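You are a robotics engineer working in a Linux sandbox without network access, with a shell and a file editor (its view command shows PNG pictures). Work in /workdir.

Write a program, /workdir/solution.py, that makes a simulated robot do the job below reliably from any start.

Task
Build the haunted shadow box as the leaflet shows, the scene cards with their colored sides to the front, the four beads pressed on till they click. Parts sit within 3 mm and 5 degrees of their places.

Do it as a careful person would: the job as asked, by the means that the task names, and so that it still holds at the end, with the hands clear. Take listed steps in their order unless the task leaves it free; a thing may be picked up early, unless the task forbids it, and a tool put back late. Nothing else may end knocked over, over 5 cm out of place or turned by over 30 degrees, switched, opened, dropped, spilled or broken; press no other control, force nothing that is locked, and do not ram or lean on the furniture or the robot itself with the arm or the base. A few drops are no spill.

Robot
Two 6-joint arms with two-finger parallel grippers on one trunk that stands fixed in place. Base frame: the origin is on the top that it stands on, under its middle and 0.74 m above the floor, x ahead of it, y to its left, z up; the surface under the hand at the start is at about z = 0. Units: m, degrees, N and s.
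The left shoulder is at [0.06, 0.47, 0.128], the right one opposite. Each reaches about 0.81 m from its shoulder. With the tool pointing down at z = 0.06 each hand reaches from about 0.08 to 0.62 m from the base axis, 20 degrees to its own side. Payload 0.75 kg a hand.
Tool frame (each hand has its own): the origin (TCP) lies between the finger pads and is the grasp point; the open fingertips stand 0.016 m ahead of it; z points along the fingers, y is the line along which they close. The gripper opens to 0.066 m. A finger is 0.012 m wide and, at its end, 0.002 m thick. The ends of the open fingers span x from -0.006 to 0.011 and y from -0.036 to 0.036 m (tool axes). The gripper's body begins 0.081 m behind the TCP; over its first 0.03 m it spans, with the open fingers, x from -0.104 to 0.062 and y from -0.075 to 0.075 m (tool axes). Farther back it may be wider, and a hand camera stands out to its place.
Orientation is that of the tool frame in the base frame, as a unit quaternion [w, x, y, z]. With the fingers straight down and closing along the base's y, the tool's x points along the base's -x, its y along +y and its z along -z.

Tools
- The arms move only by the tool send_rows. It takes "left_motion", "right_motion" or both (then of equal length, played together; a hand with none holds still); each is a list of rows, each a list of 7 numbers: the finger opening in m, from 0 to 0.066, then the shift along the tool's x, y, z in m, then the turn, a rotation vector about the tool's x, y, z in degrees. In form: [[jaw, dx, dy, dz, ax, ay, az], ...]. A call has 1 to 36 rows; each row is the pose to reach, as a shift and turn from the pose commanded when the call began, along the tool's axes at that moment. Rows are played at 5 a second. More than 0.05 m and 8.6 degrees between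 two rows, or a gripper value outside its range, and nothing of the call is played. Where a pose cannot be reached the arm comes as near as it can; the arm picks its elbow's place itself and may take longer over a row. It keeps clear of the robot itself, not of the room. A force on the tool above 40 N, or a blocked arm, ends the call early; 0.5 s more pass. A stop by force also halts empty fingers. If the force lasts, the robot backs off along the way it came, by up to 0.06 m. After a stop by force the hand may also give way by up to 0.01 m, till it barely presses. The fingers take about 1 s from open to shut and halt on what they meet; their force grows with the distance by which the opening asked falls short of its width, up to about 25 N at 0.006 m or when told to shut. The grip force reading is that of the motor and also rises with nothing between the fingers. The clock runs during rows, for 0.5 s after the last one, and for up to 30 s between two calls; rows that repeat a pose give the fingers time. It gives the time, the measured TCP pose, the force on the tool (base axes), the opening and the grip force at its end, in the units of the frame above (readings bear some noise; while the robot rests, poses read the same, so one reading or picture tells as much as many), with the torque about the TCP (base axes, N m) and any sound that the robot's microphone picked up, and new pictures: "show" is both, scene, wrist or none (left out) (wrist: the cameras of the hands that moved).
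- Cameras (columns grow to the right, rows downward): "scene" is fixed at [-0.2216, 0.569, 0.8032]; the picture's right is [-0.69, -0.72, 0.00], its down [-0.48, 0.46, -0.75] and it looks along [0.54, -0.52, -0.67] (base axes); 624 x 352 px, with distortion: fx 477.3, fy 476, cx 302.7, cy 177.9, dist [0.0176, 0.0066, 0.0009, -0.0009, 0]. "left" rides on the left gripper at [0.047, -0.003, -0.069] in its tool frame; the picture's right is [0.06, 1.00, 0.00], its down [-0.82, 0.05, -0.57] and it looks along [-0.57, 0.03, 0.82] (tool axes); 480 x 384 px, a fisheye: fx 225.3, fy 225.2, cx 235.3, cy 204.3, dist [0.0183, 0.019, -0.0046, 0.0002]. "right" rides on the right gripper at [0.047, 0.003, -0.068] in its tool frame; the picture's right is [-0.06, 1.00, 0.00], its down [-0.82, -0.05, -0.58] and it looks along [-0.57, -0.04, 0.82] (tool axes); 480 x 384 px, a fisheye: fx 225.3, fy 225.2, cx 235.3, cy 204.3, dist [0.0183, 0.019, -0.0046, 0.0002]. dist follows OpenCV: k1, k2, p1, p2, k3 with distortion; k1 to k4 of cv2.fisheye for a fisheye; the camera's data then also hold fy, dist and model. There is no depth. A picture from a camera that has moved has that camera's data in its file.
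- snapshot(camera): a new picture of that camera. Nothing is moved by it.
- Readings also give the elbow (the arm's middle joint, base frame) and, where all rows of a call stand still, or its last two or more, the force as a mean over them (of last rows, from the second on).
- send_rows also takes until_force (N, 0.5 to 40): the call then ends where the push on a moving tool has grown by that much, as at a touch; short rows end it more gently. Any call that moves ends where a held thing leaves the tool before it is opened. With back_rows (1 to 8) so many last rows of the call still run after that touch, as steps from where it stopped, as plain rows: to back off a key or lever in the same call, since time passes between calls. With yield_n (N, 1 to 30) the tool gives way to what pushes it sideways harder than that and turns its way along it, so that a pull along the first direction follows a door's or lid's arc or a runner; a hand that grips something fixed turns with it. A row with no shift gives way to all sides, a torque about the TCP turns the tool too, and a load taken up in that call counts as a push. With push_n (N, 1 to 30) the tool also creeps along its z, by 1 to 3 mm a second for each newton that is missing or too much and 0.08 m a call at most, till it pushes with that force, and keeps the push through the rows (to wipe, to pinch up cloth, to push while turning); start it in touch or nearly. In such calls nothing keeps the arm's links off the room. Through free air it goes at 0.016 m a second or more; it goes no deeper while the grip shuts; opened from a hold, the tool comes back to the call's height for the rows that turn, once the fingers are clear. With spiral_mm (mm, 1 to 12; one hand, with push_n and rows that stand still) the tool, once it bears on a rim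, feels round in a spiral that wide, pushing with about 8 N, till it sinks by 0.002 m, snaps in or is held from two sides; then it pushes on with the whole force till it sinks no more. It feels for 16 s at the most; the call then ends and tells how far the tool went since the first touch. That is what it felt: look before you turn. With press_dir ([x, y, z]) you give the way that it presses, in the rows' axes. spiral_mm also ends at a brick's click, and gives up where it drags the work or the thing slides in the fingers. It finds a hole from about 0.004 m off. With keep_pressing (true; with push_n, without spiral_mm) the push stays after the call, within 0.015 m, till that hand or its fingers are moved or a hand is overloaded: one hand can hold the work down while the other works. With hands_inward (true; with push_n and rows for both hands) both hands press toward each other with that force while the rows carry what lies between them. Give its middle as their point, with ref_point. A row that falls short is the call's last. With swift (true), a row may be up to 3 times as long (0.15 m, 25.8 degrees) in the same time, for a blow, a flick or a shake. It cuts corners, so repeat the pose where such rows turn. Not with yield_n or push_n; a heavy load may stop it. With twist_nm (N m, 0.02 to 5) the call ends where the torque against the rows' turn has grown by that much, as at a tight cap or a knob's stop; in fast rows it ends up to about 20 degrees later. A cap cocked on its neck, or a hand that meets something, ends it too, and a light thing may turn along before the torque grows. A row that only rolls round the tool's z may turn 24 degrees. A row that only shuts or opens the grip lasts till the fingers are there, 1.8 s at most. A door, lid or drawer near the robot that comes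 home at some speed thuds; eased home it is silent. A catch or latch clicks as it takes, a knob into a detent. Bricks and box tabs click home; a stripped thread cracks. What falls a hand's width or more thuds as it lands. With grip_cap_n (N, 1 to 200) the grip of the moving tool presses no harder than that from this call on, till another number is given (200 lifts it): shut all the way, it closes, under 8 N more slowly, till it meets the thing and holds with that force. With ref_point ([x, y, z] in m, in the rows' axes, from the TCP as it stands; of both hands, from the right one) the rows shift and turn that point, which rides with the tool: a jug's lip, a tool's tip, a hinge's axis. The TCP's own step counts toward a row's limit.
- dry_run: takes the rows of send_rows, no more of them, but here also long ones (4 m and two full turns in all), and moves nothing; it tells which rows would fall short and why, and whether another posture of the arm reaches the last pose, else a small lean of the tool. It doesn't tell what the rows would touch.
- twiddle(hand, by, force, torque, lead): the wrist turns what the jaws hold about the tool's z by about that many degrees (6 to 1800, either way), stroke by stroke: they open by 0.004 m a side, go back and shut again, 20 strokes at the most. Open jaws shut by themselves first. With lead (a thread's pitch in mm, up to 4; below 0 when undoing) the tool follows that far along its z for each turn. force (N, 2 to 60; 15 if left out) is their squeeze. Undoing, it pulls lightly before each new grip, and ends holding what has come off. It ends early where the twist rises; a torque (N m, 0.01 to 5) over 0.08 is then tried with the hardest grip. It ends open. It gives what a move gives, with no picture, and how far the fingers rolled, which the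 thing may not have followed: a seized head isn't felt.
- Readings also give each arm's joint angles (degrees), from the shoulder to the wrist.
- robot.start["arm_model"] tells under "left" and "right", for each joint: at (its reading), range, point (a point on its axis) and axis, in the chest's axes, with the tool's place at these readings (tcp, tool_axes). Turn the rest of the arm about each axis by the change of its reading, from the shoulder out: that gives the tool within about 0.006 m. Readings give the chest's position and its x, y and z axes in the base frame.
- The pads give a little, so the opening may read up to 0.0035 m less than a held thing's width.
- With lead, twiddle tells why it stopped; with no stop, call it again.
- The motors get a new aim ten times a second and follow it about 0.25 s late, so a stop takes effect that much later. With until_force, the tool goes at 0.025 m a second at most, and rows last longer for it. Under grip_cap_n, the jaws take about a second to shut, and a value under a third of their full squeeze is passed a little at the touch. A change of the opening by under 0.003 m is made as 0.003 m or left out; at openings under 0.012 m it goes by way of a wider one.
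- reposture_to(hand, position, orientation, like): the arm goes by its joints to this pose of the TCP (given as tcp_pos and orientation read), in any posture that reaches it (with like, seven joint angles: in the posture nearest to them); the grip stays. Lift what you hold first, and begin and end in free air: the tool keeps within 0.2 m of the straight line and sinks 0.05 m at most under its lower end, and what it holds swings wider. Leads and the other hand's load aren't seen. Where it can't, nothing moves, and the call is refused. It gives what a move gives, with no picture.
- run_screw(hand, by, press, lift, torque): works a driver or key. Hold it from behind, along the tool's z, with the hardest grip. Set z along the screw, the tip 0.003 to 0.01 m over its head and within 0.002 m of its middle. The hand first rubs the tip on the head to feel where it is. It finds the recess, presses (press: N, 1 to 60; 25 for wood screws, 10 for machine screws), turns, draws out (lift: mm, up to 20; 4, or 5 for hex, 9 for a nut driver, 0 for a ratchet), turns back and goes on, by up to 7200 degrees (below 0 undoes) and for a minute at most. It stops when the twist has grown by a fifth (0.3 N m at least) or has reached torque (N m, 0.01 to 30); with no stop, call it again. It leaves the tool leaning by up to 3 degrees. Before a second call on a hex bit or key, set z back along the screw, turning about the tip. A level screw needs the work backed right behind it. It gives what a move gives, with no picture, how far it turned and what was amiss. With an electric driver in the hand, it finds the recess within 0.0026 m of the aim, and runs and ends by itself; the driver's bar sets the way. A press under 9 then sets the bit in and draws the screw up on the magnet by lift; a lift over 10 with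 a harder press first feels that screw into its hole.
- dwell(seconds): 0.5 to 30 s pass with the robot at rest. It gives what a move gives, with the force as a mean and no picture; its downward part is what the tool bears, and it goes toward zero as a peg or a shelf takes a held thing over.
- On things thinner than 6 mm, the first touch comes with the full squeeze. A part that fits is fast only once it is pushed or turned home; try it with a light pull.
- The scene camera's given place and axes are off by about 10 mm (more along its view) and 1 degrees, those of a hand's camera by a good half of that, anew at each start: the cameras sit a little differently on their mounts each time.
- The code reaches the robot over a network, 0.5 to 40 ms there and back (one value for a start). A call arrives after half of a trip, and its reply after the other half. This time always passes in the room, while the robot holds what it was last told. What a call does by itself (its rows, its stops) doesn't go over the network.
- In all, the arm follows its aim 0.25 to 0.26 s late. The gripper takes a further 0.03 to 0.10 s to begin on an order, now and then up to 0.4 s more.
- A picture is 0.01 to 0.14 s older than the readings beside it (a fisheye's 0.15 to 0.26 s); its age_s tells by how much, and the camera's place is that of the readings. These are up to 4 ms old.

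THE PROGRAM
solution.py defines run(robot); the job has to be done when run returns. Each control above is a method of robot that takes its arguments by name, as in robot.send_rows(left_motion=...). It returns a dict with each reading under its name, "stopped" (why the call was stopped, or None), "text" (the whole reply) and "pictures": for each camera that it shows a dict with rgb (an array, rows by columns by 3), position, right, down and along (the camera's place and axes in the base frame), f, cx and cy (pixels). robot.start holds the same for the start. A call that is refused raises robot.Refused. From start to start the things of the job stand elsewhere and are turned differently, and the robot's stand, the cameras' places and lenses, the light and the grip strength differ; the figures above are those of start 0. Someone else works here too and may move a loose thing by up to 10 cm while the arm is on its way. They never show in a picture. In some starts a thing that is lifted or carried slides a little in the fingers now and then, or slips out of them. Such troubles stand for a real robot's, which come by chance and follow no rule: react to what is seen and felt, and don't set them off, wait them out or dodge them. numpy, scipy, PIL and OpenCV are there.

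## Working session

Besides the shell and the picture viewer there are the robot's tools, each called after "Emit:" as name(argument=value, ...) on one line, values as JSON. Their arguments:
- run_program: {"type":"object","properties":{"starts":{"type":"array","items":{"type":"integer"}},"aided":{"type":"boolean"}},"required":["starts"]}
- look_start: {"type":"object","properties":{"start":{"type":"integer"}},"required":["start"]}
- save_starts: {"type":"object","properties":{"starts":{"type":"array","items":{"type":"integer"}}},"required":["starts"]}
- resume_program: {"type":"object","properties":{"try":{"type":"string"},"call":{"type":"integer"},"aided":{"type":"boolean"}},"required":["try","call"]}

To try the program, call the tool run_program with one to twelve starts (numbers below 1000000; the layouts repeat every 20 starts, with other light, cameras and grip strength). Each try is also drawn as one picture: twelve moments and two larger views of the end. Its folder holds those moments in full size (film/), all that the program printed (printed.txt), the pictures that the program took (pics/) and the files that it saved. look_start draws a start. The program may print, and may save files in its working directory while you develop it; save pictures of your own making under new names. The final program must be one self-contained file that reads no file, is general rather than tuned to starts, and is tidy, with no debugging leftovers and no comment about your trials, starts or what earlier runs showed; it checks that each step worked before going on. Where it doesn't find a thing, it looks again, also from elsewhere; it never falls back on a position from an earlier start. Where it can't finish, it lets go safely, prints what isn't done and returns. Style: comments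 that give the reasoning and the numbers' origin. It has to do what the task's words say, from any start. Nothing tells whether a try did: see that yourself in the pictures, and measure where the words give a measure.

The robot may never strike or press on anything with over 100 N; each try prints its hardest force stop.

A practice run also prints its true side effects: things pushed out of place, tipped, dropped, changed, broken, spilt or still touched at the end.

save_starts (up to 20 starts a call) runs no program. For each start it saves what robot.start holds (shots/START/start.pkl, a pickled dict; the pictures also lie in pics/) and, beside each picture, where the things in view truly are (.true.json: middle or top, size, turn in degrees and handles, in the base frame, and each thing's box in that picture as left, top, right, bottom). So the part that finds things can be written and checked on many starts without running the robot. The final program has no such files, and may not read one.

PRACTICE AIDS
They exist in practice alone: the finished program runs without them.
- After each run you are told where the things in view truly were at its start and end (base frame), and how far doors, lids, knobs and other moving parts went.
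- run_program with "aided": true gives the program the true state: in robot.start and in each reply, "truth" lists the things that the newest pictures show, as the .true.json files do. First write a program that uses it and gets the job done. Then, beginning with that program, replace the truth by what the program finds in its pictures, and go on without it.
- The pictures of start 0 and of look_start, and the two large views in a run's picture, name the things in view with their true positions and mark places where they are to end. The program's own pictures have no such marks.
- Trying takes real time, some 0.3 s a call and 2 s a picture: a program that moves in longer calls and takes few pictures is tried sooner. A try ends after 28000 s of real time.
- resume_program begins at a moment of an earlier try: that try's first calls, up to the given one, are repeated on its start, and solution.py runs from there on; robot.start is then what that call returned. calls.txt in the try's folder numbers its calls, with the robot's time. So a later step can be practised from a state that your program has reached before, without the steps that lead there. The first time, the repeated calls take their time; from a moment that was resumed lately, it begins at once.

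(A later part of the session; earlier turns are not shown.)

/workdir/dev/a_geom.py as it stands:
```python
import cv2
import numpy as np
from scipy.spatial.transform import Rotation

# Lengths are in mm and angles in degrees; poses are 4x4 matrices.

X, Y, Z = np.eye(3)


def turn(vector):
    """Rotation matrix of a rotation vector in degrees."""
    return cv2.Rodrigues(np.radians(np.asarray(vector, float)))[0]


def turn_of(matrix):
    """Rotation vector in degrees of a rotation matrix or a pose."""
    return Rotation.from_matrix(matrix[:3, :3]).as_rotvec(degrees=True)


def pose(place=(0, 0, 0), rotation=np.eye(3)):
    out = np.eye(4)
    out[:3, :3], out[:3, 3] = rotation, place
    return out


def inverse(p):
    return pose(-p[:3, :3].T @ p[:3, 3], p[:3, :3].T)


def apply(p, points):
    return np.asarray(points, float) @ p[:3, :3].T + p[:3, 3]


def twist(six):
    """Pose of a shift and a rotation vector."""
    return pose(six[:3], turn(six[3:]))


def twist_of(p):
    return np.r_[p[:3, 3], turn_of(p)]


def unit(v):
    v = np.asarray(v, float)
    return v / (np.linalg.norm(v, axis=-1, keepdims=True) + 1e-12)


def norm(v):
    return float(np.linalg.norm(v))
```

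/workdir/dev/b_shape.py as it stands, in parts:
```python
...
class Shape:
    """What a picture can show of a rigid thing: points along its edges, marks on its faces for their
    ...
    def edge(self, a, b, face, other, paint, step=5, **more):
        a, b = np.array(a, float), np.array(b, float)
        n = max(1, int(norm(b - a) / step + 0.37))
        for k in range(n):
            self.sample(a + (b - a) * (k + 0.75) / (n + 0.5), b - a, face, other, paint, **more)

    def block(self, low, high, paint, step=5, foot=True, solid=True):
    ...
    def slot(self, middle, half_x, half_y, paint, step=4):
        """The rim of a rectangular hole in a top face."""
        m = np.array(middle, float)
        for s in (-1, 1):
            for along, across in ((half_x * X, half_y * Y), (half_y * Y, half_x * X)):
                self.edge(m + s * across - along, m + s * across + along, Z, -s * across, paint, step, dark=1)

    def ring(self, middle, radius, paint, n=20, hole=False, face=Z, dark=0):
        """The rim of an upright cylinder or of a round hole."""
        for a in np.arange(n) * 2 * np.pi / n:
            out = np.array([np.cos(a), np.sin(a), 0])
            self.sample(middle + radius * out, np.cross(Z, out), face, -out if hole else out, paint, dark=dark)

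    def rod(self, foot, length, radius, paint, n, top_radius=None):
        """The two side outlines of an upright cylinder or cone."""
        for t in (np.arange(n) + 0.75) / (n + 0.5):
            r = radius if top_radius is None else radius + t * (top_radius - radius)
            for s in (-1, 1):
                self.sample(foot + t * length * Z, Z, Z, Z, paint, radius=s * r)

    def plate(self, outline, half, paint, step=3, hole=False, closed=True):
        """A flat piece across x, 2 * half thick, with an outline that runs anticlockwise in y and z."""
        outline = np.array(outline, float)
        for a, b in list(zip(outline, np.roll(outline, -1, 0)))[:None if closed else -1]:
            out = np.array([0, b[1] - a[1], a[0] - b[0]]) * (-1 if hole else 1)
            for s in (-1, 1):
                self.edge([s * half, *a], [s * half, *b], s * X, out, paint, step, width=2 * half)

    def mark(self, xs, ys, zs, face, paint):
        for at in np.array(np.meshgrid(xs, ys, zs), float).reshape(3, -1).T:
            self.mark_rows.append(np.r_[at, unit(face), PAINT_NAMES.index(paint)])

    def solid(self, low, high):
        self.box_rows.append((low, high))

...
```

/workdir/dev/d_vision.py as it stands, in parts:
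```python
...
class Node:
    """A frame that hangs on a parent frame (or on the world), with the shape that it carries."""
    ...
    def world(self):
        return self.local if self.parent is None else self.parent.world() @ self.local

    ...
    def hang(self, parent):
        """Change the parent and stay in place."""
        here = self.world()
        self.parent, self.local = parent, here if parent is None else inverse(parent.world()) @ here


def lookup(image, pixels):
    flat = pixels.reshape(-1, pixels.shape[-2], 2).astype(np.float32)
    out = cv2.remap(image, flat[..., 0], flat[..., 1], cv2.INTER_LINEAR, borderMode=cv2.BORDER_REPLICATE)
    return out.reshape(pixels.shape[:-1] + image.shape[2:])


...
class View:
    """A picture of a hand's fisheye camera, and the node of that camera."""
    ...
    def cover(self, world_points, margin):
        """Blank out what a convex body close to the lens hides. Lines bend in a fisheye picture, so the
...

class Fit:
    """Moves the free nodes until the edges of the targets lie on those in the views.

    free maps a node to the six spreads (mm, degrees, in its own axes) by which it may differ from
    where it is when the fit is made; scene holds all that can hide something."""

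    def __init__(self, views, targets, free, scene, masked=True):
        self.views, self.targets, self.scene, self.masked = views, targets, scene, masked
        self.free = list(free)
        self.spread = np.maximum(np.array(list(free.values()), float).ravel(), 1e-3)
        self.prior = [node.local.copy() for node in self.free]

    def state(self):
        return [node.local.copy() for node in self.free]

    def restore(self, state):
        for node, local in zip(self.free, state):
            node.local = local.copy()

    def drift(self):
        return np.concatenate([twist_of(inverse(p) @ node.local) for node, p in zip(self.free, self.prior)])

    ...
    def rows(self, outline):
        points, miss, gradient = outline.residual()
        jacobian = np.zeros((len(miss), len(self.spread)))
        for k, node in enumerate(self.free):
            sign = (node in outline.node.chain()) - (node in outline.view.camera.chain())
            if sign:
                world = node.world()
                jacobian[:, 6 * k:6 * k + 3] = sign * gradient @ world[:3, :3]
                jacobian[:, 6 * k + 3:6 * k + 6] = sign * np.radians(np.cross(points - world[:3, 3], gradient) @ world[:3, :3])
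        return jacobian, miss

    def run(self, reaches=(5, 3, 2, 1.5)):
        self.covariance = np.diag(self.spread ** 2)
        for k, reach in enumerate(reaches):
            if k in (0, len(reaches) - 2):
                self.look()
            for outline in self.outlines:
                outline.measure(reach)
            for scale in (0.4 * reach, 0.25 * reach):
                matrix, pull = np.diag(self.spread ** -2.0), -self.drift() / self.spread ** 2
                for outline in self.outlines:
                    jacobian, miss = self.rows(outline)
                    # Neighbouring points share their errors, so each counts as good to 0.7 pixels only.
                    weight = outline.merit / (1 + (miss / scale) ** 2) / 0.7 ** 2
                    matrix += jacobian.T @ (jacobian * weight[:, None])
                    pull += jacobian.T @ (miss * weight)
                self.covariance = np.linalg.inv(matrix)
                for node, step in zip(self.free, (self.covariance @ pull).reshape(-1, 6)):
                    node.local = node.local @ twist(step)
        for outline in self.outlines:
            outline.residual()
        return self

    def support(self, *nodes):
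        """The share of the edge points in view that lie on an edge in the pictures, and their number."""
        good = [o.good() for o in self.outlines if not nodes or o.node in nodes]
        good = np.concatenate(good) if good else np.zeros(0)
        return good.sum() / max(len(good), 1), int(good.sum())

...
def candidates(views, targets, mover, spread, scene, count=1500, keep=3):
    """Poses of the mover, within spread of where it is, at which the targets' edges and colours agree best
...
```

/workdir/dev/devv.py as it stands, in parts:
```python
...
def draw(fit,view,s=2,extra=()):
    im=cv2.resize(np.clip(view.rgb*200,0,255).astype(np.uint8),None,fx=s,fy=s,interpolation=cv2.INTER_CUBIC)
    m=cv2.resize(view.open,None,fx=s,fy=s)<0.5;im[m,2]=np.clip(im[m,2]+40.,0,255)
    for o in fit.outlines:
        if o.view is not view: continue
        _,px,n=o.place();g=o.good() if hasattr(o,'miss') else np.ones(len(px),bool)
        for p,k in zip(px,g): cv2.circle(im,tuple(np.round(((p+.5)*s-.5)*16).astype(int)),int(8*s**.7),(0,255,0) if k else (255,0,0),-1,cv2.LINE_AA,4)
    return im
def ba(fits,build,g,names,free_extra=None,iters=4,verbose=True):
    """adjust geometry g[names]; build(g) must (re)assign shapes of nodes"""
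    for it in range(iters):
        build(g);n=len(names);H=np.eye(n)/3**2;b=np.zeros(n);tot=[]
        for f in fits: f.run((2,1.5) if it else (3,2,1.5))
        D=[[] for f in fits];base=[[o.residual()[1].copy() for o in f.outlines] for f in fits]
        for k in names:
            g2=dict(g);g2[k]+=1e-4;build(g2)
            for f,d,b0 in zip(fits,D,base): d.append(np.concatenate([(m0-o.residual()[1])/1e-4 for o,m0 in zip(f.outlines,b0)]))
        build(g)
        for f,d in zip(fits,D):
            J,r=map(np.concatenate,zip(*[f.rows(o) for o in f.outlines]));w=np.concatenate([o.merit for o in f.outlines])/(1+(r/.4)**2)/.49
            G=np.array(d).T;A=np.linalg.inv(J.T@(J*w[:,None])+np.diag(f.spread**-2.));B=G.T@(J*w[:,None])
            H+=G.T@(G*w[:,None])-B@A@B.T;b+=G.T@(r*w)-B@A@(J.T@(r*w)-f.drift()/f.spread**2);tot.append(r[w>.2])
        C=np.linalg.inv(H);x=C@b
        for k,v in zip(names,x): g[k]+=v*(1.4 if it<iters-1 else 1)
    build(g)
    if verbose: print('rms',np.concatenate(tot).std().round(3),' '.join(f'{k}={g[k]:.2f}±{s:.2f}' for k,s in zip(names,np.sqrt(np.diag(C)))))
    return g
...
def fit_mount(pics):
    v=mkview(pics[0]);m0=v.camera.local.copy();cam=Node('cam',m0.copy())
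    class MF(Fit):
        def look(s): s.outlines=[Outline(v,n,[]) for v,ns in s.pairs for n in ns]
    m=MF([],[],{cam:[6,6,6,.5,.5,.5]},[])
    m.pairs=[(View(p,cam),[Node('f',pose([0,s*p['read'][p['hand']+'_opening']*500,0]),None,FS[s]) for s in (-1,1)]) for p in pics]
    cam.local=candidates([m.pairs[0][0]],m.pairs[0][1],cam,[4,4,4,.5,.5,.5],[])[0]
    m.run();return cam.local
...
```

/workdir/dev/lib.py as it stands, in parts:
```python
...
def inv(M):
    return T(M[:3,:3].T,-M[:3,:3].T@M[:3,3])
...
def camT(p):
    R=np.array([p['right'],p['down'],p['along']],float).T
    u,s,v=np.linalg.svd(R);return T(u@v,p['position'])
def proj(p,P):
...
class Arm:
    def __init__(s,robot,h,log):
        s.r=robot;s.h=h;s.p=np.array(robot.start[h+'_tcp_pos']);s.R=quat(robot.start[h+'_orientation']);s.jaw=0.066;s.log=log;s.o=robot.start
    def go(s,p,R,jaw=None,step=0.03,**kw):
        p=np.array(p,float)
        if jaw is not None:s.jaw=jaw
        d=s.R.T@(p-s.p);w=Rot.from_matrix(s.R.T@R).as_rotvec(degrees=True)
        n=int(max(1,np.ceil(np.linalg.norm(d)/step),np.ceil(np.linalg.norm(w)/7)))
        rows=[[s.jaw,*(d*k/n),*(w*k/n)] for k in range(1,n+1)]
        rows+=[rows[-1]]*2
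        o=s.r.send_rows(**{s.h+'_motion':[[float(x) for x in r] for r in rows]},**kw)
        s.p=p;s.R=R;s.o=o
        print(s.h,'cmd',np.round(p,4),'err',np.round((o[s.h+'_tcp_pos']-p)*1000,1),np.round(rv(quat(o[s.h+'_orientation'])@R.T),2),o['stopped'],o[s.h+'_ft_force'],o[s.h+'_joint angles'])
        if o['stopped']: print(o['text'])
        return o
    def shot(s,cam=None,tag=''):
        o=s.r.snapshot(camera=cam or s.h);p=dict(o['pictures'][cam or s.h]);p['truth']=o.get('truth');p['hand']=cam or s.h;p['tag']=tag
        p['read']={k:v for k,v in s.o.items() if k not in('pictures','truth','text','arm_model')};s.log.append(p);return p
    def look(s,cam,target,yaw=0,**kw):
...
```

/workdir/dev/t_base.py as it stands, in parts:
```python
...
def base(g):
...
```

```bash
cd /workdir/dev; cat > c_parts.py <<'EOF'
from b_shape import *

# The kit's dimensions, measured in pictures. In each frame x runs to the back, y to the left and z up;
# a part's origin lies in the middle of the face that it rests on.
BOARD = 19  # thickness of the base, the rack and the tray
POST_TOP, PIN_TOP = 129, 146
POSTS = [(x, y) for x in (60, -60) for y in (80, -80)]
TENON = 13
CARD_HEIGHT, WALL_HEIGHT = 108, 110
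CARD_COLOURS = ("blue", "purple", "black", "green", "white")  # the leaflet's order, back to front

# Each figure's colour, and the left half of its outline (y, z) from the foot to the crown.
FIGURES = {
    "bat": ("purple", [(14, 0), (15, 8), (22, 12), (27, 10), (28.8, 17.5), (25, 27), (14, 23), (6, 19), (4, 29), (2, 24)]),
    "ghost": ("white", [(16, 0), (13, 19), (17, 21), (19.7, 25), (17.5, 28.7), (12, 25), (10.5, 33.5), (7.5, 38), (3, 40.2)]),
    "pumpkin": ("orange", [(12.5, 0), (16.5, 4), (19, 9), (19.7, 14), (19, 19), (16.5, 24), (13, 27.5), (8, 29), (2.7, 28),
                           (2.7, 35)]),
    "cat": ("black", [(15, 0), (15, 5), (12, 5.5), (12.5, 10), (12, 16), (8.5, 24), (9.6, 30), (8.7, 43), (4, 36.7)]),
}


def base_shape():
    shape = Shape()
    shape.block((-105, -100, 0), (105, 100, BOARD), "brown", 8, foot=False)
    for side in (-1, 1):
        shape.slot((0, 80 * side, BOARD), 30.35, 7.2, "brown")
        shape.ring(np.array((79, 32 * side, BOARD)), 19, "brown", 24, hole=True, dark=1)
    for y in (-52, 0, 52):
        shape.slot((-85, y, BOARD), 2.2, 12.35, "brown")
    for x, y in POSTS:
        shape.rod(np.array((x, y, BOARD)), POST_TOP - BOARD, 5, "wood", 14)
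        shape.rod(np.array((x, y, POST_TOP + 2)), 10, 3, "wood", 3)
        shape.solid((x - 4, y - 4, BOARD), (x + 4, y + 4, POST_TOP))
        shape.solid((x - 2.5, y - 2.5, POST_TOP), (x + 2.5, y + 2.5, PIN_TOP))
    shape.mark([-95, -60, -30, 0, 30, 55, 95], [-92, -60, -30, 0, 30, 60, 92], [BOARD], Z, "brown")
    return shape.done()


def board_shape(half_x, half_y):
    shape = Shape()
    shape.block((-half_x, -half_y, 0), (half_x, half_y, BOARD), "wood", 10, foot=False)
    shape.mark(np.linspace(-1, 1, 5) * (half_x - 8), np.linspace(-1, 1, 5) * (half_y - 8), [BOARD], Z, "wood")
    return shape.done()


def candle_shape():
    shape = Shape()
    shape.rod(np.zeros(3), 25, 18, "white", 6)
    shape.ring(25 * Z, 18, "white")
    shape.ring(np.zeros(3), 18, "white", face=-Z)
    shape.rod(30 * Z, 6, 4, "flame", 2)
    shape.solid((-12.5, -12.5, 0), (12.5, 12.5, 25))
    shape.solid((-17, -5, 0), (17, 5, 25))
    shape.solid((-5, -17, 0), (5, 17, 25))
    shape.solid((-2.5, -2.5, 25), (2.5, 2.5, 43))
    shape.mark([-10, 10], [-10, 10], [25], Z, "white")
    shape.mark([0], [0], [43.5], Z, "flame")
    return shape.done()


def wall_shape():
    """The grooves face -y. They are 3.6 wide and 6 deep, and flare to 7.6 at the top."""
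    shape, top = Shape(), WALL_HEIGHT
    shape.edge((-50, 7, top), (50, 7, top), Z, Y, "orange")
    for k in (-1, 1):
        shape.edge((50 * k, -7, top), (50 * k, 7, top), Z, k * X, "orange", 4)
        shape.edge((50 * k, -7, 0), (50 * k, 7, 0), -Z, k * X, "orange", 4)
        shape.edge((-30, 7 * k, -TENON), (30, 7 * k, -TENON), -Z, k * Y, "orange")
        for j in (-1, 1):
            shape.edge((50 * k, 7 * j, 0), (50 * k, 7 * j, top), k * X, j * Y, "orange", 6, width=14)
            shape.edge((50 * k, 7 * j, 0), (31 * k, 7 * j, 0), -Z, j * Y, "orange")
            shape.edge((30 * k, 7 * j, 0), (30 * k, 7 * j, 3 - TENON), k * X, j * Y, "orange", 4, width=14)
    for x in range(-40, 41, 20):
        for k in (-1, 1):
            shape.edge((x + 1.8 * k, -7, 5), (x + 1.8 * k, -7, top - 12), -Y, -k * X, "orange", 14, dark=1)
            shape.edge((x + 3.8 * k, -7, top), (x + 3.8 * k, -1, top), Z, -k * X, "orange", 4, dark=1)
            shape.edge((x + 3.8 * k, -7, top), (x + 10 * k, -7, top), Z, -Y, "orange", 4)
        shape.edge((x - 3.8, -1, top), (x + 3.8, -1, top), Z, -Y, "orange", 4, dark=1)
    shape.solid((-50, -7, 0), (50, 7, top))
    shape.solid((-30, -7, -TENON), (30, 7, 0))
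    for k in (-1, 1):
        shape.mark([-30, -10, 10, 30], [7 * k], [20, 55, 90], k * Y, "orange")
    shape.mark([-40, -20, 0, 20, 40], [3], [top], Z, "orange")
    return shape.done()


def card_shape(colour):
    """The coloured side faces -x. All but the blue card are frames, 12 wide at the sides and 16 at the top."""
    shape, top = Shape(), CARD_HEIGHT
    shape.block((-1.5, -78, 0), (1.5, 78, top), colour, 6, solid=colour == "blue")
    if colour != "blue":
        shape.plate([(66, 50), (66, 92), (-66, 92), (-66, 50)], 1.5, colour, 7, hole=True, closed=False)
        for low, high in (((-78, 0), (-66, top)), ((66, 0), (78, top)), ((-78, 92), (78, top)), ((-78, 0), (78, 20))):
            shape.solid((-1.5, *low), (1.5, *high))
    shape.mark([-1.5], np.arange(-70, 71, 14), [top - 8], -X, colour)
    shape.mark([-1.5], [-72, 72], [30, 50, 70], -X, colour)
    shape.mark([0], np.arange(-70, 71, 14), [top], Z, colour)
    return shape.done()


def roof_shape():
    shape = Shape()
    shape.block((-70, -92, 0), (70, 92, 4), "slate", 8, foot=False)
    shape.block((-10, -30, 4), (10, 30, 26), "brown", 4)
    shape.slot((0, 0, 26), 2.2, 12.35, "brown")
    for x, y in POSTS:
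        shape.ring(np.array([x, y, 4]), 3.9, "slate", 8, hole=True)
    shape.mark([-55, -30, 30, 55], [-70, -45, 0, 45, 70], [4], Z, "slate")
    shape.mark([-6, 6], [-22, 0, 22], [26], Z, "brown")
    return shape.done()


def bead_shape():
    shape = Shape()
    shape.rod(np.zeros(3), 15, 7.8, "orange", 5)
    shape.ring(np.zeros(3), 7.8, "orange", 14, face=-Z)
    shape.ring(15.5 * Z, 7.7, "orange", 14)
    shape.solid((-5.5, -5.5, 0), (5.5, 5.5, 17))
    shape.mark([-3, 3], [-3, 3], [17.5], Z, "orange")
    return shape.done()


def figure_shape(name):
    paint, half = FIGURES[name]
    half = [(12, -TENON), (12, 0)] + half
    shape = Shape()
    shape.plate(half + [(-y, z) for y, z in half[::-1]], 2, paint)
    shape.solid((-2, -11.5, -TENON), (2, 11.5, 19))
    shape.solid((-2, -7, 19), (2, 7, half[-1][1] - 2))
    for k in (-1, 1):
        shape.mark([2 * k], [-8, 0, 8], [3, 13], k * X, paint)
    return shape.done()


# A finger, with y measured outward from where its tip touches. The corners of its hull:
FINGER = np.array([(8.3, 0, 16.7), (-1.6, 0, 16.7), (8.3, 2, 16.7), (-1.6, 2, 16.7), (-27.7, 7.2, -55), (21.5, 31.1, -50),
                   (-27.7, 33, -55), (28, 9, -55), (28, 34, -57), (19, 4.5, -35)])


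def finger_shape(side):
    """The edges of a finger that its hand's camera sees against the background."""
    mirror, shape = np.array([1, side, 1]), Shape()
    shape.edge((8.25, 0, 16.69), (-1.55, 0, 16.69), -side * Y, Z, "black", 2.2)
    shape.edge((-1.55, 0, 16.69), mirror * (-23.73, 6.13, -44.25), -side * Y, 0.3 * Z - X, "black", 4.2)
    shape.edge(mirror * (8.25, 1.94, 16.69), mirror * (17.53, 22.38, -30), X + 0.3 * Z, side * Y - 0.3 * X, "black", 3.3)
    shape.mark([3], [2 * side], [10, 0, -10], X - side * Y, "black")
    for z in range(16, -55, -12):
        depth = 22 - z
        corners = mirror * np.array([(-1.6 - 0.36 * depth, 0.08 * depth, z - 12), (8.3 + 0.2 * depth, 2 + 0.44 * depth, z)])
        shape.solid(corners.min(0), corners.max(0))
    return shape.done()


def palm_shape():
    shape = Shape()
    shape.solid((-30, -70, -130), (30, 70, -57))
    shape.solid((25, -25, -110), (65, 25, -60))
    return shape.done()
EOF
python - <<'EOF'
import re
s=open('d_vision.py').read()
old=s[s.index('class Fit:'):s.index('    def state(self):')]
new='''class Fit:
    """Moves the free nodes until the edges of the targets lie on those in the views.

    covariance tells how far the free nodes may lie from where they are when the fit is made: six rows a
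    node, shift and turn in its own axes. scene holds all that can hide something."""

    def __init__(self, views, targets, free, covariance, scene, masked=True):
        self.views, self.targets, self.free, self.scene, self.masked = views, targets, free, scene, masked
        self.stiffness, self.covariance = np.linalg.inv(covariance), covariance
        self.prior, self.outlines = self.state(), []

'''
s=s.replace(old,new)
s=s.replace("len(self.spread)))","6 * len(self.free)))")
s=s.replace("        self.covariance = np.diag(self.spread ** 2)\n","")
s=s.replace("np.diag(self.spread ** -2.0), -self.drift() / self.spread ** 2","self.stiffness.copy(), -self.stiffness @ self.drift()")
s=s.replace('''def lookup(image''','''def variances(spread):
    return np.diag(np.maximum(np.ravel(spread), 0.01) ** 2)


def lookup(image''')
open('d_vision.py','w').write(s)
s=open('devv.py').read()
s=s.replace("np.diag(f.spread**-2.)","f.stiffness").replace("f.drift()/f.spread**2","f.stiffness@f.drift()")
open('devv.py','w').write(s)
EOF
cat > e_arm.py <<'EOF'
from c_parts import *
from d_vision import *

# The arm as its motors reckon it (from robot.start["arm_model"]). Joints: waist, shoulder, elbow,
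# forearm roll, wrist pitch, tool roll.
UPPER_ARM, FOREARM, HAND = np.array([59.55, 0, 300]), 300, 199.8
JOINT_LOW = np.array([-172, -100, 5, -172, 5, -172])
JOINT_HIGH = np.array([172, 67, 174, 172, 123, 172])
OPEN = 66
DOWN = np.diag([-1.0, 1, -1])

# How the true arm differs from that: mean and spread of six joint offsets, of the shift and tilt of the
# arm's foot, of the shift and turn of the tool, of three joints' give under load, and of two links' lengths.
FLAW_MEAN = np.array([0, 0, 0, 0, 0, 0, -3.5, 0, -1.5, 0, 0, 0, 0.2, 0, -0.5, 0, -0.2, 0, 0.1, -0.6, 1, 0, 0])
FLAW_SPREAD = np.array([1.5, 1, 1, 3, 2.5, 3.5, 2.5, 2.5, 2, 0.3, 0.4, 0.05, 0.4, 0.4, 0.6, 0.2, 0.2, 0.2, 0.6, 1, 3, 1.5, 1.5])

# How far each joint rests from its command: a constant, sag per load, and friction, plain and per load.
LAG_MEAN = np.array([(0, 0, -0.2, 0), (0, 1.55, 0, -0.92), (0, 1.3, -0.05, -0.55), (0, 3, -0.08, 0), (0, 3, -0.12, 0), (0, 0, -0.33, 0)])
LAG_SPREAD = np.array([(0.03, 0, 0.05, 0), (0.2, 0.4, 0.1, 0.2), (0.15, 0.4, 0.08, 0.1), (0.05, 2, 0.05, 0), (0.1, 2, 0.05, 0),
                       (0.08, 0, 0.08, 0)])


class Unreachable(Exception):
    pass


def links(shoulder, q, stretch=(0, 0)):
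    """The tool's pose, and the load that the arm's weight puts on each joint (in about 10 N m)."""
    r0 = turn(q[0] * Z)
    r1 = r0 @ turn(q[1] * Y)
    r2 = r1 @ turn(q[2] * Y)
    r3 = r2 @ turn(q[3] * Z)
    r5 = r3 @ turn(q[4] * Y) @ turn(q[5] * Z)
    upper, fore, hand = r1 @ UPPER_ARM * (1 + stretch[0] / 306), r2[:, 2] * (FOREARM + stretch[1]), r5[:, 2] * HAND
    moments = np.array([0 * hand, 2.2 * upper + 1.3 * fore + hand / 2, 1.3 * fore + hand / 2, hand / 2, hand / 2, 0 * hand])
    axes = np.array([Z, r0[:, 1], r0[:, 1], r2[:, 2], r3[:, 1], Z])
    return pose(shoulder + upper + fore + hand, r5), (axes[:, 1] * moments[:, 0] - axes[:, 0] * moments[:, 1]) / 1000


def joints(shoulder, tool):
    """Joint angles for a tool pose, with the elbow up."""
    wrist = tool[:3, 3] - HAND * tool[:3, 2] - shoulder
    upper, bend = norm(UPPER_ARM), np.arctan2(UPPER_ARM[0], UPPER_ARM[2])
    elbow = np.arccos(np.clip((wrist @ wrist - upper ** 2 - FOREARM ** 2) / (2 * upper * FOREARM), -1, 1))
    lean = np.arctan2(norm(wrist[:2]), wrist[2]) - np.arctan2(FOREARM * np.sin(elbow), upper + FOREARM * np.cos(elbow))
    q = np.degrees([np.arctan2(wrist[1], wrist[0]), lean - bend, elbow + bend])
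    r = (turn(q[0] * Z) @ turn((q[1] + q[2]) * Y)).T @ tool[:3, :3]
    return np.r_[q, np.degrees([np.arctan2(r[1, 2], r[0, 2]), np.arccos(np.clip(r[2, 2], -1, 1)), np.arctan2(r[2, 1], -r[2, 0])])]


def within_limits(q, margin=0):
    # Under 30 degrees the elbow is so straight that a millimetre of reach takes more than a degree.
    return (q > JOINT_LOW + margin).all() and (q < JOINT_HIGH - margin).all() and q[2] > 28 + margin


class Arm:
    """An arm with its hand and camera. Poses given to it are true ones: it makes up for the flaws that the
    pictures have shown, and for the joints' sag and friction, which it learns as it moves."""

    def __init__(self, robot, name):
        self.robot, self.name = robot, name
        self.side = 1 if name == "left" else -1
        self.shoulder = np.array([60, 470 * self.side, 128.0])
        self.flaws, self.nudge = FLAW_MEAN.copy(), np.eye(4)
        self.lag, self.lag_doubt = LAG_MEAN.copy(), np.array([np.diag(s ** 2) for s in LAG_SPREAD])
        self.tool = Node("palm", np.eye(4), None, palm_shape())
        self.fingers = [Node("finger", np.eye(4), self.tool, finger_shape(side)) for side in (-1, 1)]
        self.camera = Node("camera", np.eye(4), self.tool)
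        self.command, self.jaw, self.held = None, OPEN, None
        self.read(robot.start)

    def true_pose(self, q, flaws=None):
        f = self.flaws if flaws is None else flaws
        load = links(self.shoulder, q)[1]
        tool = links(np.zeros(3), q + f[:6] + load * f[[18, 18, 19, 20, 20, 20]], f[21:23])[0]
        return pose(self.shoulder) @ twist(f[6:12]) @ tool @ twist(f[12:18])

    def flaw_effects(self):
        back = inverse(self.true_pose(self.q))
        return np.array([twist_of(back @ self.true_pose(self.q, self.flaws + step)) / 0.01
                         for step in 0.01 * np.eye(len(self.flaws))]).T

    def solve(self, target):
        """The joint readings at which the tool truly is at the target."""
        target = target @ inverse(self.nudge)
        guess = target
        for _ in range(5):
            guess = guess @ inverse(self.true_pose(joints(self.shoulder, guess))) @ target
        return joints(self.shoulder, guess)

    def reaches(self, target, margin=0):
        return within_limits(self.solve(target), margin)

    def read(self, reply):
        self.reply = reply
        w, x, y, z = reply[self.name + "_orientation"]
        read = pose(1000 * np.array(reply[self.name + "_tcp_pos"]), Rotation.from_quat([x, y, z, w]).as_matrix())
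        # The joint angles are given to 0.1 degrees and pin the tool's turn better than its quaternion does.
        angles = np.array(reply[self.name + "_joint angles"])[[0, 1, 3, 4, 5, 6]] * np.array([-self.side, 1, 1] * 2)[[0, 1, 2, 3, 4, 0]]
        read = read @ pose(rotation=turn(0.5 * turn_of(inverse(read) @ links(self.shoulder, angles)[0])))
        self.q = joints(self.shoulder, read)
        self.opening = 1000 * reply[self.name + "_opening"]
        self.tool.local = self.true_pose(self.q) @ self.nudge
        for finger, side in zip(self.fingers, (-1, 1)):
            finger.local = pose(side * self.opening / 2 * Y)

    def here(self):
        return self.tool.local.copy()

    def lag_terms(self, q, way):
        load = links(self.shoulder, q)[1]
        return np.array([np.ones(6), load, way, way * np.abs(load)]).T

    def learn_lag(self, terms, lag, noise):
        for j in np.flatnonzero(np.abs(terms[:, 2]) == 1):
            doubt = self.lag_doubt[j]
            doubt[0, 0] += 0.015 ** 2
            gain = doubt @ terms[j] / (terms[j] @ doubt @ terms[j] + noise ** 2)
            self.lag[j] += gain * np.clip(lag[j] - self.lag[j] @ terms[j], -0.5, 0.5)
            doubt -= np.outer(gain, terms[j] @ doubt)

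    def anchor_command(self):
        """Rows count from the commanded pose, which no reading tells; only reposture_to sets it outright."""
        q = self.q - (self.lag * self.lag_terms(self.q, np.zeros(6))).sum(1)
        self.command = links(self.shoulder, q)[0]
        self.read(self.robot.reposture_to(
            hand=self.name, position=(self.command[:3, 3] / 1000).tolist(), like=list(self.reply[self.name + "_joint angles"]),
            orientation=np.roll(Rotation.from_matrix(self.command[:3, :3]).as_quat(), 1).tolist()))

    def send(self, commands, **options):
        """Play commanded poses, in as many calls as it takes. False if the robot stopped early."""
        for first in range(0, len(commands), 36):
            rows = [twist_of(inverse(self.command) @ c) / [1000, 1000, 1000, 1, 1, 1] for c in commands[first:first + 36]]
            reply = self.robot.send_rows(**{self.name + "_motion": [[self.jaw / 1000, *row.tolist()] for row in rows]}, **options)
            self.read(reply)
            if reply["stopped"]:
                self.command = links(self.shoulder, self.q)[0]
                return False
            self.command = commands[first + len(rows) - 1]
        return True

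    def follow(self, path, rest=1, free=True):
        """Go along joint readings, a row each. Each joint's command leads it by the joint's friction."""
        commands, last = [self.command], self.q
        for q in path:
            terms = self.lag_terms(q, np.clip((q - last) / 0.02, -1, 1))
            aim, last = q - (self.lag * terms).sum(1), q
            commands.append(links(self.shoulder, aim)[0])
        start = self.q
        done = self.send(commands[1:] + commands[-1:] * rest)
        if done and free:
            self.learn_lag(terms * (np.abs(last - start) > 0.15)[:, None], self.q - aim, 0.25)
        return done

    def line(self, target, step, start=None):
        """Joint readings along a straight line, eased at both ends. The tool rolls whichever way round
        keeps its joint off the stop."""
        start = self.here() if start is None else start
        change = inverse(start) @ target
        axis = np.cross(Z, change[:3, 2])
        swing = unit(axis) * np.degrees(np.arctan2(norm(axis), change[2, 2]))
        roll = turn_of(turn(-swing) @ change[:3, :3])[2]
        for roll in (roll, roll - np.sign(roll) * 360):
            length = max(norm(change[:3, 3]) / step, np.hypot(norm(swing), roll) / min(6.5, step / 3))
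            if length > 2.5:
                speed = np.r_[0.4, np.ones(int(np.ceil(length - 0.8))), 0.4]
            else:
                speed = np.ones(max(1, int(np.ceil(length))))
            path = np.array([self.solve(start @ pose(t * change[:3, 3], turn(t * swing) @ turn(t * roll * Z)))
                             for t in np.cumsum(speed) / speed.sum()])
            if np.abs(np.diff(np.r_[self.solve(start)[5], path[:, 5]])).max() < 90 and within_limits(path[-1], -1.5):
                return list(path)
        raise Unreachable(f"the {self.name} arm cannot reach {np.round(target[:3, 3])}")

    def move(self, *targets, step=32, jaw=None, rest=1, free=True):
        """Straight lines through the targets, at step mm a row."""
        if jaw is not None:
            self.jaw = jaw
        if norm((targets[-1] - self.here())[:3, 3]) > 100:
            self.nudge = np.eye(4)
        path, start = [], self.true_pose(self.q) @ self.nudge
        for target in targets:
            path, start = path + self.line(target, step, start), target
        return self.follow(path, rest, free)

    def settle(self, target, point=np.zeros(3), within=0.5, tries=5):
        """Correct the pose until a point that rides with the tool is that near where the target puts it."""
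        for _ in range(tries):
            if norm((apply(self.here(), point) - apply(target, point)) * [1, 1, 0.5]) < within:
                break
            self.move(target, step=8)

    def set_jaw(self, jaw):
        self.jaw = jaw
        self.send([self.command] * 2)

    def view(self, picture=None):
        picture = picture or self.robot.snapshot(camera=self.name)["pictures"][self.name]
        view = View(picture, self.camera)
        view.own = {self.tool, *self.fingers}
        return view

    def mask_fingers(self, view):
        for finger, side in zip(self.fingers, (-1, 1)):
            view.cover(apply(finger.world(), FINGER * [1, side, 1]), 2)
        return view

    def find_camera(self):
        """The camera sits some millimetres off its stated place; the fingers in its picture tell where."""
        picture = self.robot.start["pictures"][self.name]
        axes = np.array([picture["right"], picture["down"], picture["along"]], float).T
        stated = pose(1000 * np.array(picture["position"]), Rotation.from_matrix(axes).as_matrix())
        self.camera.local = inverse(links(self.shoulder, self.q)[0]) @ stated
        covariance, view = variances([6, 6, 6, 0.5, 0.5, 0.5]), self.view(picture)
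        fit = Fit([view], self.fingers, [self.camera], covariance, [])
        self.camera.local = candidates([view], self.fingers, self.camera, [4, 4, 4, 0.5, 0.5, 0.5], [])[0]
        fit.run()
        for jaw in (36, 16):
            self.set_jaw(jaw)
            fit = Fit([self.view()], self.fingers, [self.camera], fit.covariance, []).run((3, 2, 1.5))
        self.jaw = OPEN
EOF
cat > f_world.py <<'EOF'
from scipy.linalg import block_diag
from e_arm import *

PLANAR = [0, 1, 5]
# What the arm's model leaves unexplained from one picture to the next.
POSE_NOISE = np.array([0.25, 0.25, 0.25, 0.08, 0.08, 0.08])


def planar(p):
    return pose(p[:3, 3] * [1, 1, 0], turn(np.degrees(np.arctan2(p[1, 0] - p[0, 1], p[0, 0] + p[1, 1])) * Z))


class Part(Node):
    def __init__(self, kind, name, shape, board, place, seat, seat_turn=0):
        super().__init__(name, pose(place), board, shape)
        self.kind, self.seat = kind, pose(seat, turn(seat_turn * Z))


class World:
    """Where everything is. One Kalman filter holds the flaws of both arms and the places of the three
    boards, since each picture ties one to the other; the parts hang on the boards or the hands."""

    def __init__(self, robot):
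        self.left, self.right = self.arms = Arm(robot, "left"), Arm(robot, "right")
        self.base = Node("base", pose((335, -40, 0)), None, base_shape())
        self.rack = Node("rack", pose((350, 230, 0)), None, board_shape(125, 125))
        self.tray = Node("tray", pose((340, -315, 0)), None, board_shape(125, 130))
        self.boards = [self.base, self.rack, self.tray]
        self.doubt = variances(np.r_[FLAW_SPREAD, FLAW_SPREAD, np.zeros(9)])
        rack, tray, top = self.rack, self.tray, BOARD
        self.candles = [Part("candle", "candle", candle_shape(), tray, (x, -102, top), (79, y, 9)) for x, y in ((25, 32), (93, -32))]
        self.walls = [Part("wall", "wall", wall_shape(), rack, (x, 100, top), (0, y, top), angle)
                      for x, y, angle in ((-62, -80, 180), (62, 80, 0))]
        self.cards = [Part("card", colour + " card", card_shape(colour), rack, (x, -35, 5), (40 - 20 * k, 0, top))
                      for k, (colour, x) in enumerate(zip(CARD_COLOURS, (-46, 0, 92, -92, 46)))]
        self.roof = Part("roof", "roof", roof_shape(), tray, (51, 34, top), (0, 0, POST_TOP))
        self.beads = [Part("bead", "bead", bead_shape(), tray, (-98, 90 - 60 * k, top), (x, y, POST_TOP + 4))
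                      for k, (x, y) in enumerate(POSTS)]
        self.figures = [Part("figure", name, figure_shape(name), tray, (-46.5, y, top), seat) for name, y, seat in (
            ("bat", -95, (0, 0, POST_TOP + 26)), ("ghost", -27, (-85, 52, top)), ("pumpkin", 99, (-85, 0, top)),
            ("cat", 36, (-85, -52, top)))]
        self.parts = self.candles + self.walls + self.cards + [self.roof] + self.beads + self.figures
        self.scene = self.boards + self.parts + [node for arm in self.arms for node in (arm.tool, *arm.fingers)]

    def on(self, board):
        return [board] + [part for part in self.parts if part.parent is board]

    def slots(self, thing):
        """Where an arm's flaws or a board's place lie in the filter."""
        n = len(FLAW_MEAN)
        if thing in self.arms:
            return np.arange(n) + n * self.arms.index(thing)
        return np.arange(3) + 2 * n + 3 * self.boards.index(thing)

    def unsettle(self, board, shift, angle):
        i = self.slots(board)
        self.doubt[i, i] += np.array([shift, shift, angle]) ** 2

    def views(self, *arms):
        views = [arm.mask_fingers(arm.view()) for arm in arms]
        for view, arm in zip(views, arms):
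            view.arm = arm
        return views

    def prepare(self, views, targets, loose):
        """A fit of the hands that took the views, of the boards, and of the loose parts (each with the six
        spreads by which it may be off)."""
        effects = np.zeros((6 * 5, len(self.doubt)))
        for k, arm in enumerate(self.arms):
            effects[6 * k:6 * k + 6, self.slots(arm)] = arm.flaw_effects()
            arm.nudge, arm.tool.local = np.eye(4), arm.true_pose(arm.q)
        for k, board in enumerate(self.boards):
            effects[12 + 6 * k + np.array(PLANAR), self.slots(board)] = 1
        shared = effects @ self.doubt @ effects.T + variances(np.r_[POSE_NOISE, POSE_NOISE, np.zeros(18)])
        free = [arm.tool for arm in self.arms] + self.boards + list(loose)
        fit = Fit(views, targets, free, block_diag(shared, *(variances(s) for s in loose.values())), self.scene)
        fit.effects, fit.shared = effects, shared
        return fit

    def commit(self, fit):
        """Pass what the fit has found on to the filter."""
        gain = self.doubt @ fit.effects.T @ np.linalg.inv(fit.shared)
        change = gain @ fit.drift()[:30]
        self.doubt -= gain @ (fit.shared - fit.covariance[:30, :30]) @ gain.T
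        # A large step is true only to first order.
        self.doubt = (self.doubt + self.doubt.T) / 2 + np.diag((0.04 * change) ** 2 * (np.arange(len(change)) < 2 * len(FLAW_MEAN)))
        for arm in self.arms:
            arm.flaws = arm.flaws + change[self.slots(arm)]
            arm.nudge = inverse(arm.true_pose(arm.q)) @ arm.tool.local
        for board in self.boards:
            board.local = planar(board.local)

    def best_start(self, fit, starts):
        """Run the fit from each of several states and keep the one that puts most points on edges."""
        results = []
        for state in starts:
            fit.restore(state)
            share, count = fit.run().support()
            results.append((share * count, fit.state()))
        fit.restore(max(results, key=lambda r: r[0])[1])
        return fit.run((2, 1.5))

    def find_board(self, view, board, shift, angle, rough=False):
        """Seek a board, with what stands on it, within that spread. rough: the arm's flaws are still unknown,
        so the board may also seem raised and tilted, and that part of the find goes to the hand."""
        saved, tool = self.doubt.copy(), view.arm.tool
        self.unsettle(board, shift, angle)
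        fit = self.prepare([view], self.on(board), {})
        before, starts = fit.state(), []
        spread = [shift, shift, 6, 3, 3, angle] if rough else [shift, shift, 0.5, 0.2, 0.2, angle]
        for local in candidates([view], fit.targets, board, spread, fit.targets, count=6000 if rough else 2500, keep=5):
            fit.restore(before)
            board.local, tool.local = planar(local), planar(local) @ inverse(local) @ tool.local
            starts.append(fit.state())
        share, count = self.best_start(fit, starts).support()
        if share > 0.6 and count > 80:
            self.commit(fit)
            return fit
        fit.restore(before)
        self.doubt = saved
        return None

    def look(self, views, targets, loose={}):
        fit = self.prepare(views, targets, loose).run()
        self.commit(fit)
        return fit
EOF
cat > harness.py <<'EOF'
"""practice only: logs calls, pictures and fits"""
import sys,pickle,time,os,copy
import numpy as np,cv2
import d_vision,e_arm,f_world,devv
from a_geom import *
np.set_printoptions(precision=2,suppress=True,linewidth=220)
class H: pass
h=H();h.n=0;h.pic=0;h.log=[];h.moves=[];h.truth=None;h.time=0;h.draw=True
class Robot:
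    def __init__(s,r): s._r=r;s.start=r.start;s.Refused=r.Refused
    def __getattr__(s,k):
        f=getattr(s._r,k)
        def g(**kw):
            o=f(**kw);h.n+=1;h.time=o.get('time',h.time)
            if o.get('truth'): h.truth=o['truth']
            if o.get('stopped') or 'short' in o['text'] or 'sound' in o['text']: print(f'  [{h.n}] {k}:',o.get('stopped'),'|',' '.join(l for l in o['text'].split('\n') if not l.startswith(('left_','right_','chest','time')))[:500],o.get('sound',''))
            if k=='snapshot':
                p=dict(o['pictures'][kw['camera']]);p['hand']=kw['camera'];p['truth']=o.get('truth');p['call']=h.n;o['pictures'][kw['camera']]=p;h.log.append(p);p['i']=len(h.log)-1
            return o
        return g
def start(robot,n0=0):
    sys.stdout=open('dbg.txt','w',buffering=1);os.makedirs('fit',exist_ok=True);h.n=n0
    return Robot(robot)
_view=e_arm.Arm.view
def view(s,picture=None):
    v=_view(s,picture)
    if picture is None:
        p=h.log[-1];p['q']=s.q.copy();p['opening']=s.opening;v.p=p
    return v
e_arm.Arm.view=view
_follow=e_arm.Arm.follow
def follow(s,path,rest=1,free=True):
    q0=s.q.copy();c0=s.command.copy();r=_follow(s,path,rest,free)
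    prev=path[-2] if len(path)>1 else q0
    h.moves.append(dict(n=h.n,hand=s.name,q0=q0,goal=path[-1],way=np.clip((path[-1]-prev)/.02,-1,1),cmd=e_arm.joints(s.shoulder,s.command),c0=c0,c1=s.command.copy(),q=s.q.copy(),free=free,rows=len(path),force=s.reply[s.name+'_ft_force'],held=s.held.name if s.held else None))
    e=s.true_pose(s.q)[:3,3]-s.true_pose(path[-1])[:3,3]
    print(f'  [{h.n}] t={h.time} {s.name} rows {len(path)} at',s.here()[:3,3].round(1),'err',e,'rot',round(norm(turn_of(inverse(s.true_pose(s.q))@s.true_pose(path[-1]))),2),'F',np.array(s.reply[s.name+'_ft_force']),'jaw',round(s.opening,1),'' if free else 'contact')
    return r
e_arm.Arm.follow=follow
_commit=f_world.World.commit
def commit(w,fit):
    d=fit.drift().reshape(-1,6);_commit(w,fit)
    print(f'  [{h.n}] fit pics',[v.p['i'] for v in fit.views],' '.join(f'{n.name}:{fit.support(n)[0]:.2f}/{fit.support(n)[1]}' for n in fit.targets if fit.support(n)[1]))
    for n,x in zip(fit.free,d):
        if np.abs(x).max()>.25: print('      ',n.name,x,'+-',fit.doubt(n))
    for v in fit.views: note(w,v,fit)
f_world.World.commit=commit
def note(w,v,fit=None):
    v.p['cam']=v.camera.world();v.p['poses']=[(n.name,n.world()) for n in w.scene];v.p['mount']=v.camera.local.copy()
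    if fit is not None and h.draw: cv2.imwrite(f'fit/{v.p["i"]:03d}_{v.p["hand"]}.jpg',devv.draw(fit,v)[::-1,::-1,::-1],[1,88])
def finish():
    pickle.dump(h.log,open('log.pkl','wb'));pickle.dump(h.moves,open('moves.pkl','wb'));print('calls',h.n,'pics',len(h.log),'time',h.time,'cpu',time.process_time())
EOF
cat > ../solution.py <<'EOF'
import sys; sys.path.insert(0,'/workdir/dev')
import harness,traceback
from f_world import *
def aim(arm,p,yaw=0,tilt=0):
    d=unit(np.r_[np.array(p[:2])-arm.shoulder[:2],0])
    return pose(p,turn(np.cross(d,Z)*tilt)@turn(yaw*Z)@DOWN)
def gaze(arm,eye,target,up=Z):
    """camera at eye, its axis through target, fingers above the target"""
    a=unit(np.array(target,float)-eye);r=unit(np.cross(up,a));C=pose(eye,np.array([r,np.cross(a,r),a]).T)
    return C@inverse(arm.camera.local)
def run(robot):
    robot=harness.start(robot)
    try: job(robot)
    except Exception: traceback.print_exc(file=sys.stdout)
    harness.finish()
def job(robot):
    w=World(robot);L,R=w.arms
    for a in w.arms: a.anchor_command();a.find_camera()
    L.move(pose(L.here()[:3,3]*[1,1,0]+270*Z,DOWN),aim(L,(340,230,270),0,10))
    R.move(aim(R,(330,-300,260),0,5))
    for a,b in ((L,w.rack),(R,w.tray)):
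        print('find',b.name,w.find_board(w.views(a)[0],b,35,8,True) is not None,twist_of(b.local))
    R.move(aim(R,(320,-80,240),0,15))
    print('find base',w.find_board(w.views(R)[0],w.base,35,10,True) is not None,twist_of(w.base.local))
    def look(a): w.look(w.views(a),w.boards+w.parts)
    for p,y,t in (((320,-120,200),70,10),((250,-200,180),-40,0),((330,-300,160),60,0)): R.move(aim(R,p,y,t));look(R)
    R.move(aim(R,(200,-330,250)))
    for p,y,t in (((320,200,220),-80,0),((320,30,230),-40,20),((250,120,200),-120,0)): L.move(aim(L,p,y,t));look(L)
    for a in w.arms: print(a.flaws,a.lag)
    for b in w.boards: print(b.name,twist_of(b.local))
    # the right hand seen by the left
    c=np.array([230,-60,300.])
    L.move(gaze(L,c+[-20,230,30],c+[0,0,20]))
    R.move(pose(c,DOWN))
    def both():
        v=w.views(L)[0];harness.note(w,v)
    for yaw in (0,45,90,135,180,-45,-90):
        R.move(pose(c,turn(yaw*Z)@DOWN));both()
    for yaw in (0,90):
        R.move(pose(c+30*Z,turn(60*X)@turn(yaw*Z)@DOWN));both()
    R.move(aim(R,(250,-250,250)));L.move(aim(L,(300,250,250)))
    # lift parts and show them
    def show(a,o,part,grip,jaw,rise,eyes):
        g=part.world()@grip
        a.move(pose(70*Z)@g,jaw=OPEN);w.look(w.views(a),w.on(part.parent),{part:[1,1,.2,.3,1,.5]})
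        g=part.world()@grip
        a.move(pose(35*Z)@g,jaw=jaw);a.settle(pose(35*Z)@g);a.move(g,step=10);a.settle(g)
        a.set_jaw(0);print('grip',part.name,a.opening,a.reply[a.name+'_gripper_force'])
        g=a.here();board=part.parent;part.hang(a.tool);a.held=part
        a.move(pose(25*Z)@g,step=8,free=False)
        harness.note(w,w.views(a)[0])
        a.move(pose(np.r_[c[:2]*0,rise])@g)
        a.move(pose(eyes,a.here()[:3,:3]))
        p=part.world()[:3,3]
        for e in ((-60,100,25),(-110,20,0),(-70,80,-45)):
            try:
                o.move(gaze(o,p+np.array(e)*[1,o.side,1],p+5*Z))
            except Unreachable as x: print(x);continue
            for v in w.views(o): harness.note(w,v)
        harness.note(w,w.views(a)[0])
        o.move(aim(o,(200,250*o.side,280)))
        a.move(pose(rise*Z)@g,pose(16*Z)@g);a.settle(pose(16*Z)@g,within=.4);a.move(g,step=4,free=False)
        a.set_jaw(jaw);part.hang(board);a.held=None
        a.move(pose(40*Z)@g,step=10);a.move(pose(rise*Z)@g)
    R90=turn(90*Z)@DOWN
    show(L,R,w.walls[0],pose((0,0,107),DOWN),30,160,(230,20,310))
    show(L,R,w.cards[3],pose((0,0,111),turn(-90*Z)@DOWN),16,160,(230,20,310))
    show(R,L,w.figures[2],pose((0,0,30),R90),16,200,(230,-40,240))
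    show(R,L,w.beads[1],pose((0,0,21),DOWN),30,200,(230,-40,240))
    show(R,L,w.candles[0],pose((0,0,28),DOWN),52,200,(230,-40,240))
EOF
python -c "import harness"
```

```text
(no output)
```

Emit:
run_program(starts=[0,3], aided=true)

```text
start 0: the program ran to its end; ended at 103 s after 67 calls; force stops 0; side effects: shadow wall0 is still touched; picture: runs/009_start0/film.png
truly, at the start (base frame, m): shadow box base middle [0.336, -0.047, 0.073], turned -86.0 degrees; grooved wall middle [0.261, 0.33, 0.067], turned -90.0 degrees; grooved wall middle [0.385, 0.33, 0.067], turned -90.0 degrees; white scene card middle [0.371, 0.195, 0.059], turned -90.0 degrees; green scene card middle [0.231, 0.195, 0.059], turned -90.0 degrees; black scene card middle [0.415, 0.195, 0.059], turned -90.0 degrees; purple scene card middle [0.323, 0.195, 0.059], turned -90.0 degrees; blue scene card middle [0.277, 0.195, 0.059], turned -90.0 degrees; battery candle middle [0.364, -0.415, 0.041], turned -82.0 degrees; battery candle middle [0.432, -0.406, 0.041], turned -82.0 degrees; shadow box roof middle [0.372, -0.277, 0.032], turned -82.0 degrees; ghost figure middle [0.283, -0.351, 0.032], turned -82.0 degrees; pumpkin figure middle [0.266, -0.226, 0.03], turned -82.0 degrees; cat figure middle [0.275, -0.288, 0.034], turned -82.0 degrees; bat figure middle [0.292, -0.418, 0.027], turned -82.0 degrees; cap bead middle [0.217, -0.242, 0.028], turned 98.0 degrees
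truly, at the end (base frame, m): shadow box base middle [0.336, -0.047, 0.073], turned -86.0 degrees; grooved wall middle [0.258, 0.327, 0.225], turned -90.0 degrees; grooved wall middle [0.385, 0.33, 0.067], turned -90.0 degrees; white scene card middle [0.371, 0.195, 0.059], turned -90.0 degrees; green scene card middle [0.231, 0.195, 0.059], turned -90.0 degrees; black scene card middle [0.415, 0.195, 0.059], turned -90.0 degrees; purple scene card middle [0.323, 0.195, 0.059], turned -90.0 degrees; blue scene card middle [0.277, 0.195, 0.059], turned -90.0 degrees; battery candle middle [0.364, -0.415, 0.041], turned -82.0 degrees; battery candle middle [0.432, -0.406, 0.041], turned -82.0 degrees; shadow box roof middle [0.372, -0.277, 0.032], turned -82.0 degrees; ghost figure middle [0.283, -0.351, 0.032], turned -82.0 degrees; pumpkin figure middle [0.266, -0.226, 0.03], turned -82.0 degrees; cat figure middle [0.275, -0.288, 0.034], turned -82.0 degrees; bat figure middle [0.292, -0.418, 0.027], turned -82.0 degrees; cap bead middle [0.217, -0.242, 0.028], turned 98.0 degrees

start 3: the program ran to its end; ended at 7 s after 10 calls; force stops 0; side effects: none; picture: runs/009_start3/film.png
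truly, at the start (base frame, m): shadow box base middle [0.292, -0.031, 0.073], turned -82.0 degrees; grooved wall middle [0.261, 0.33, 0.067], turned -90.0 degrees; grooved wall middle [0.385, 0.33, 0.067], turned -90.0 degrees; white scene card middle [0.371, 0.195, 0.059], turned -90.0 degrees; green scene card middle [0.231, 0.195, 0.059], turned -90.0 degrees; black scene card middle [0.415, 0.195, 0.059], turned -90.0 degrees; purple scene card middle [0.323, 0.195, 0.059], turned -90.0 degrees; blue scene card middle [0.277, 0.195, 0.059], turned -90.0 degrees; battery candle middle [0.336, -0.4, 0.041], turned -93.0 degrees; battery candle middle [0.404, -0.403, 0.041], turned -93.0 degrees; shadow box roof middle [0.369, -0.265, 0.032], turned -93.0 degrees; ghost figure middle [0.268, -0.322, 0.032], turned -93.0 degrees; pumpkin figure middle [0.274, -0.196, 0.03], turned -93.0 degrees; cat figure middle [0.271, -0.258, 0.034], turned -93.0 degrees; bat figure middle [0.265, -0.389, 0.027], turned -93.0 degrees; cap bead middle [0.223, -0.202, 0.028], turned 87.0 degrees
truly, at the end (base frame, m): shadow box base middle [0.292, -0.031, 0.073], turned -82.0 degrees; grooved wall middle [0.261, 0.33, 0.067], turned -90.0 degrees; grooved wall middle [0.385, 0.33, 0.067], turned -90.0 degrees; white scene card middle [0.371, 0.195, 0.059], turned -90.0 degrees; green scene card middle [0.231, 0.195, 0.059], turned -90.0 degrees; black scene card middle [0.415, 0.195, 0.059], turned -90.0 degrees; purple scene card middle [0.323, 0.195, 0.059], turned -90.0 degrees; blue scene card middle [0.277, 0.195, 0.059], turned -90.0 degrees; battery candle middle [0.336, -0.4, 0.041], turned -93.0 degrees; battery candle middle [0.404, -0.403, 0.041], turned -93.0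 degrees; shadow box roof middle [0.369, -0.265, 0.032], turned -93.0 degrees; ghost figure middle [0.268, -0.322, 0.032], turned -93.0 degrees; pumpkin figure middle [0.274, -0.196, 0.03], turned -93.0 degrees; cat figure middle [0.271, -0.258, 0.034], turned -93.0 degrees; bat figure middle [0.265, -0.389, 0.027], turned -93.0 degrees; cap bead middle [0.223, -0.202, 0.028], turned 87.0 degrees
```

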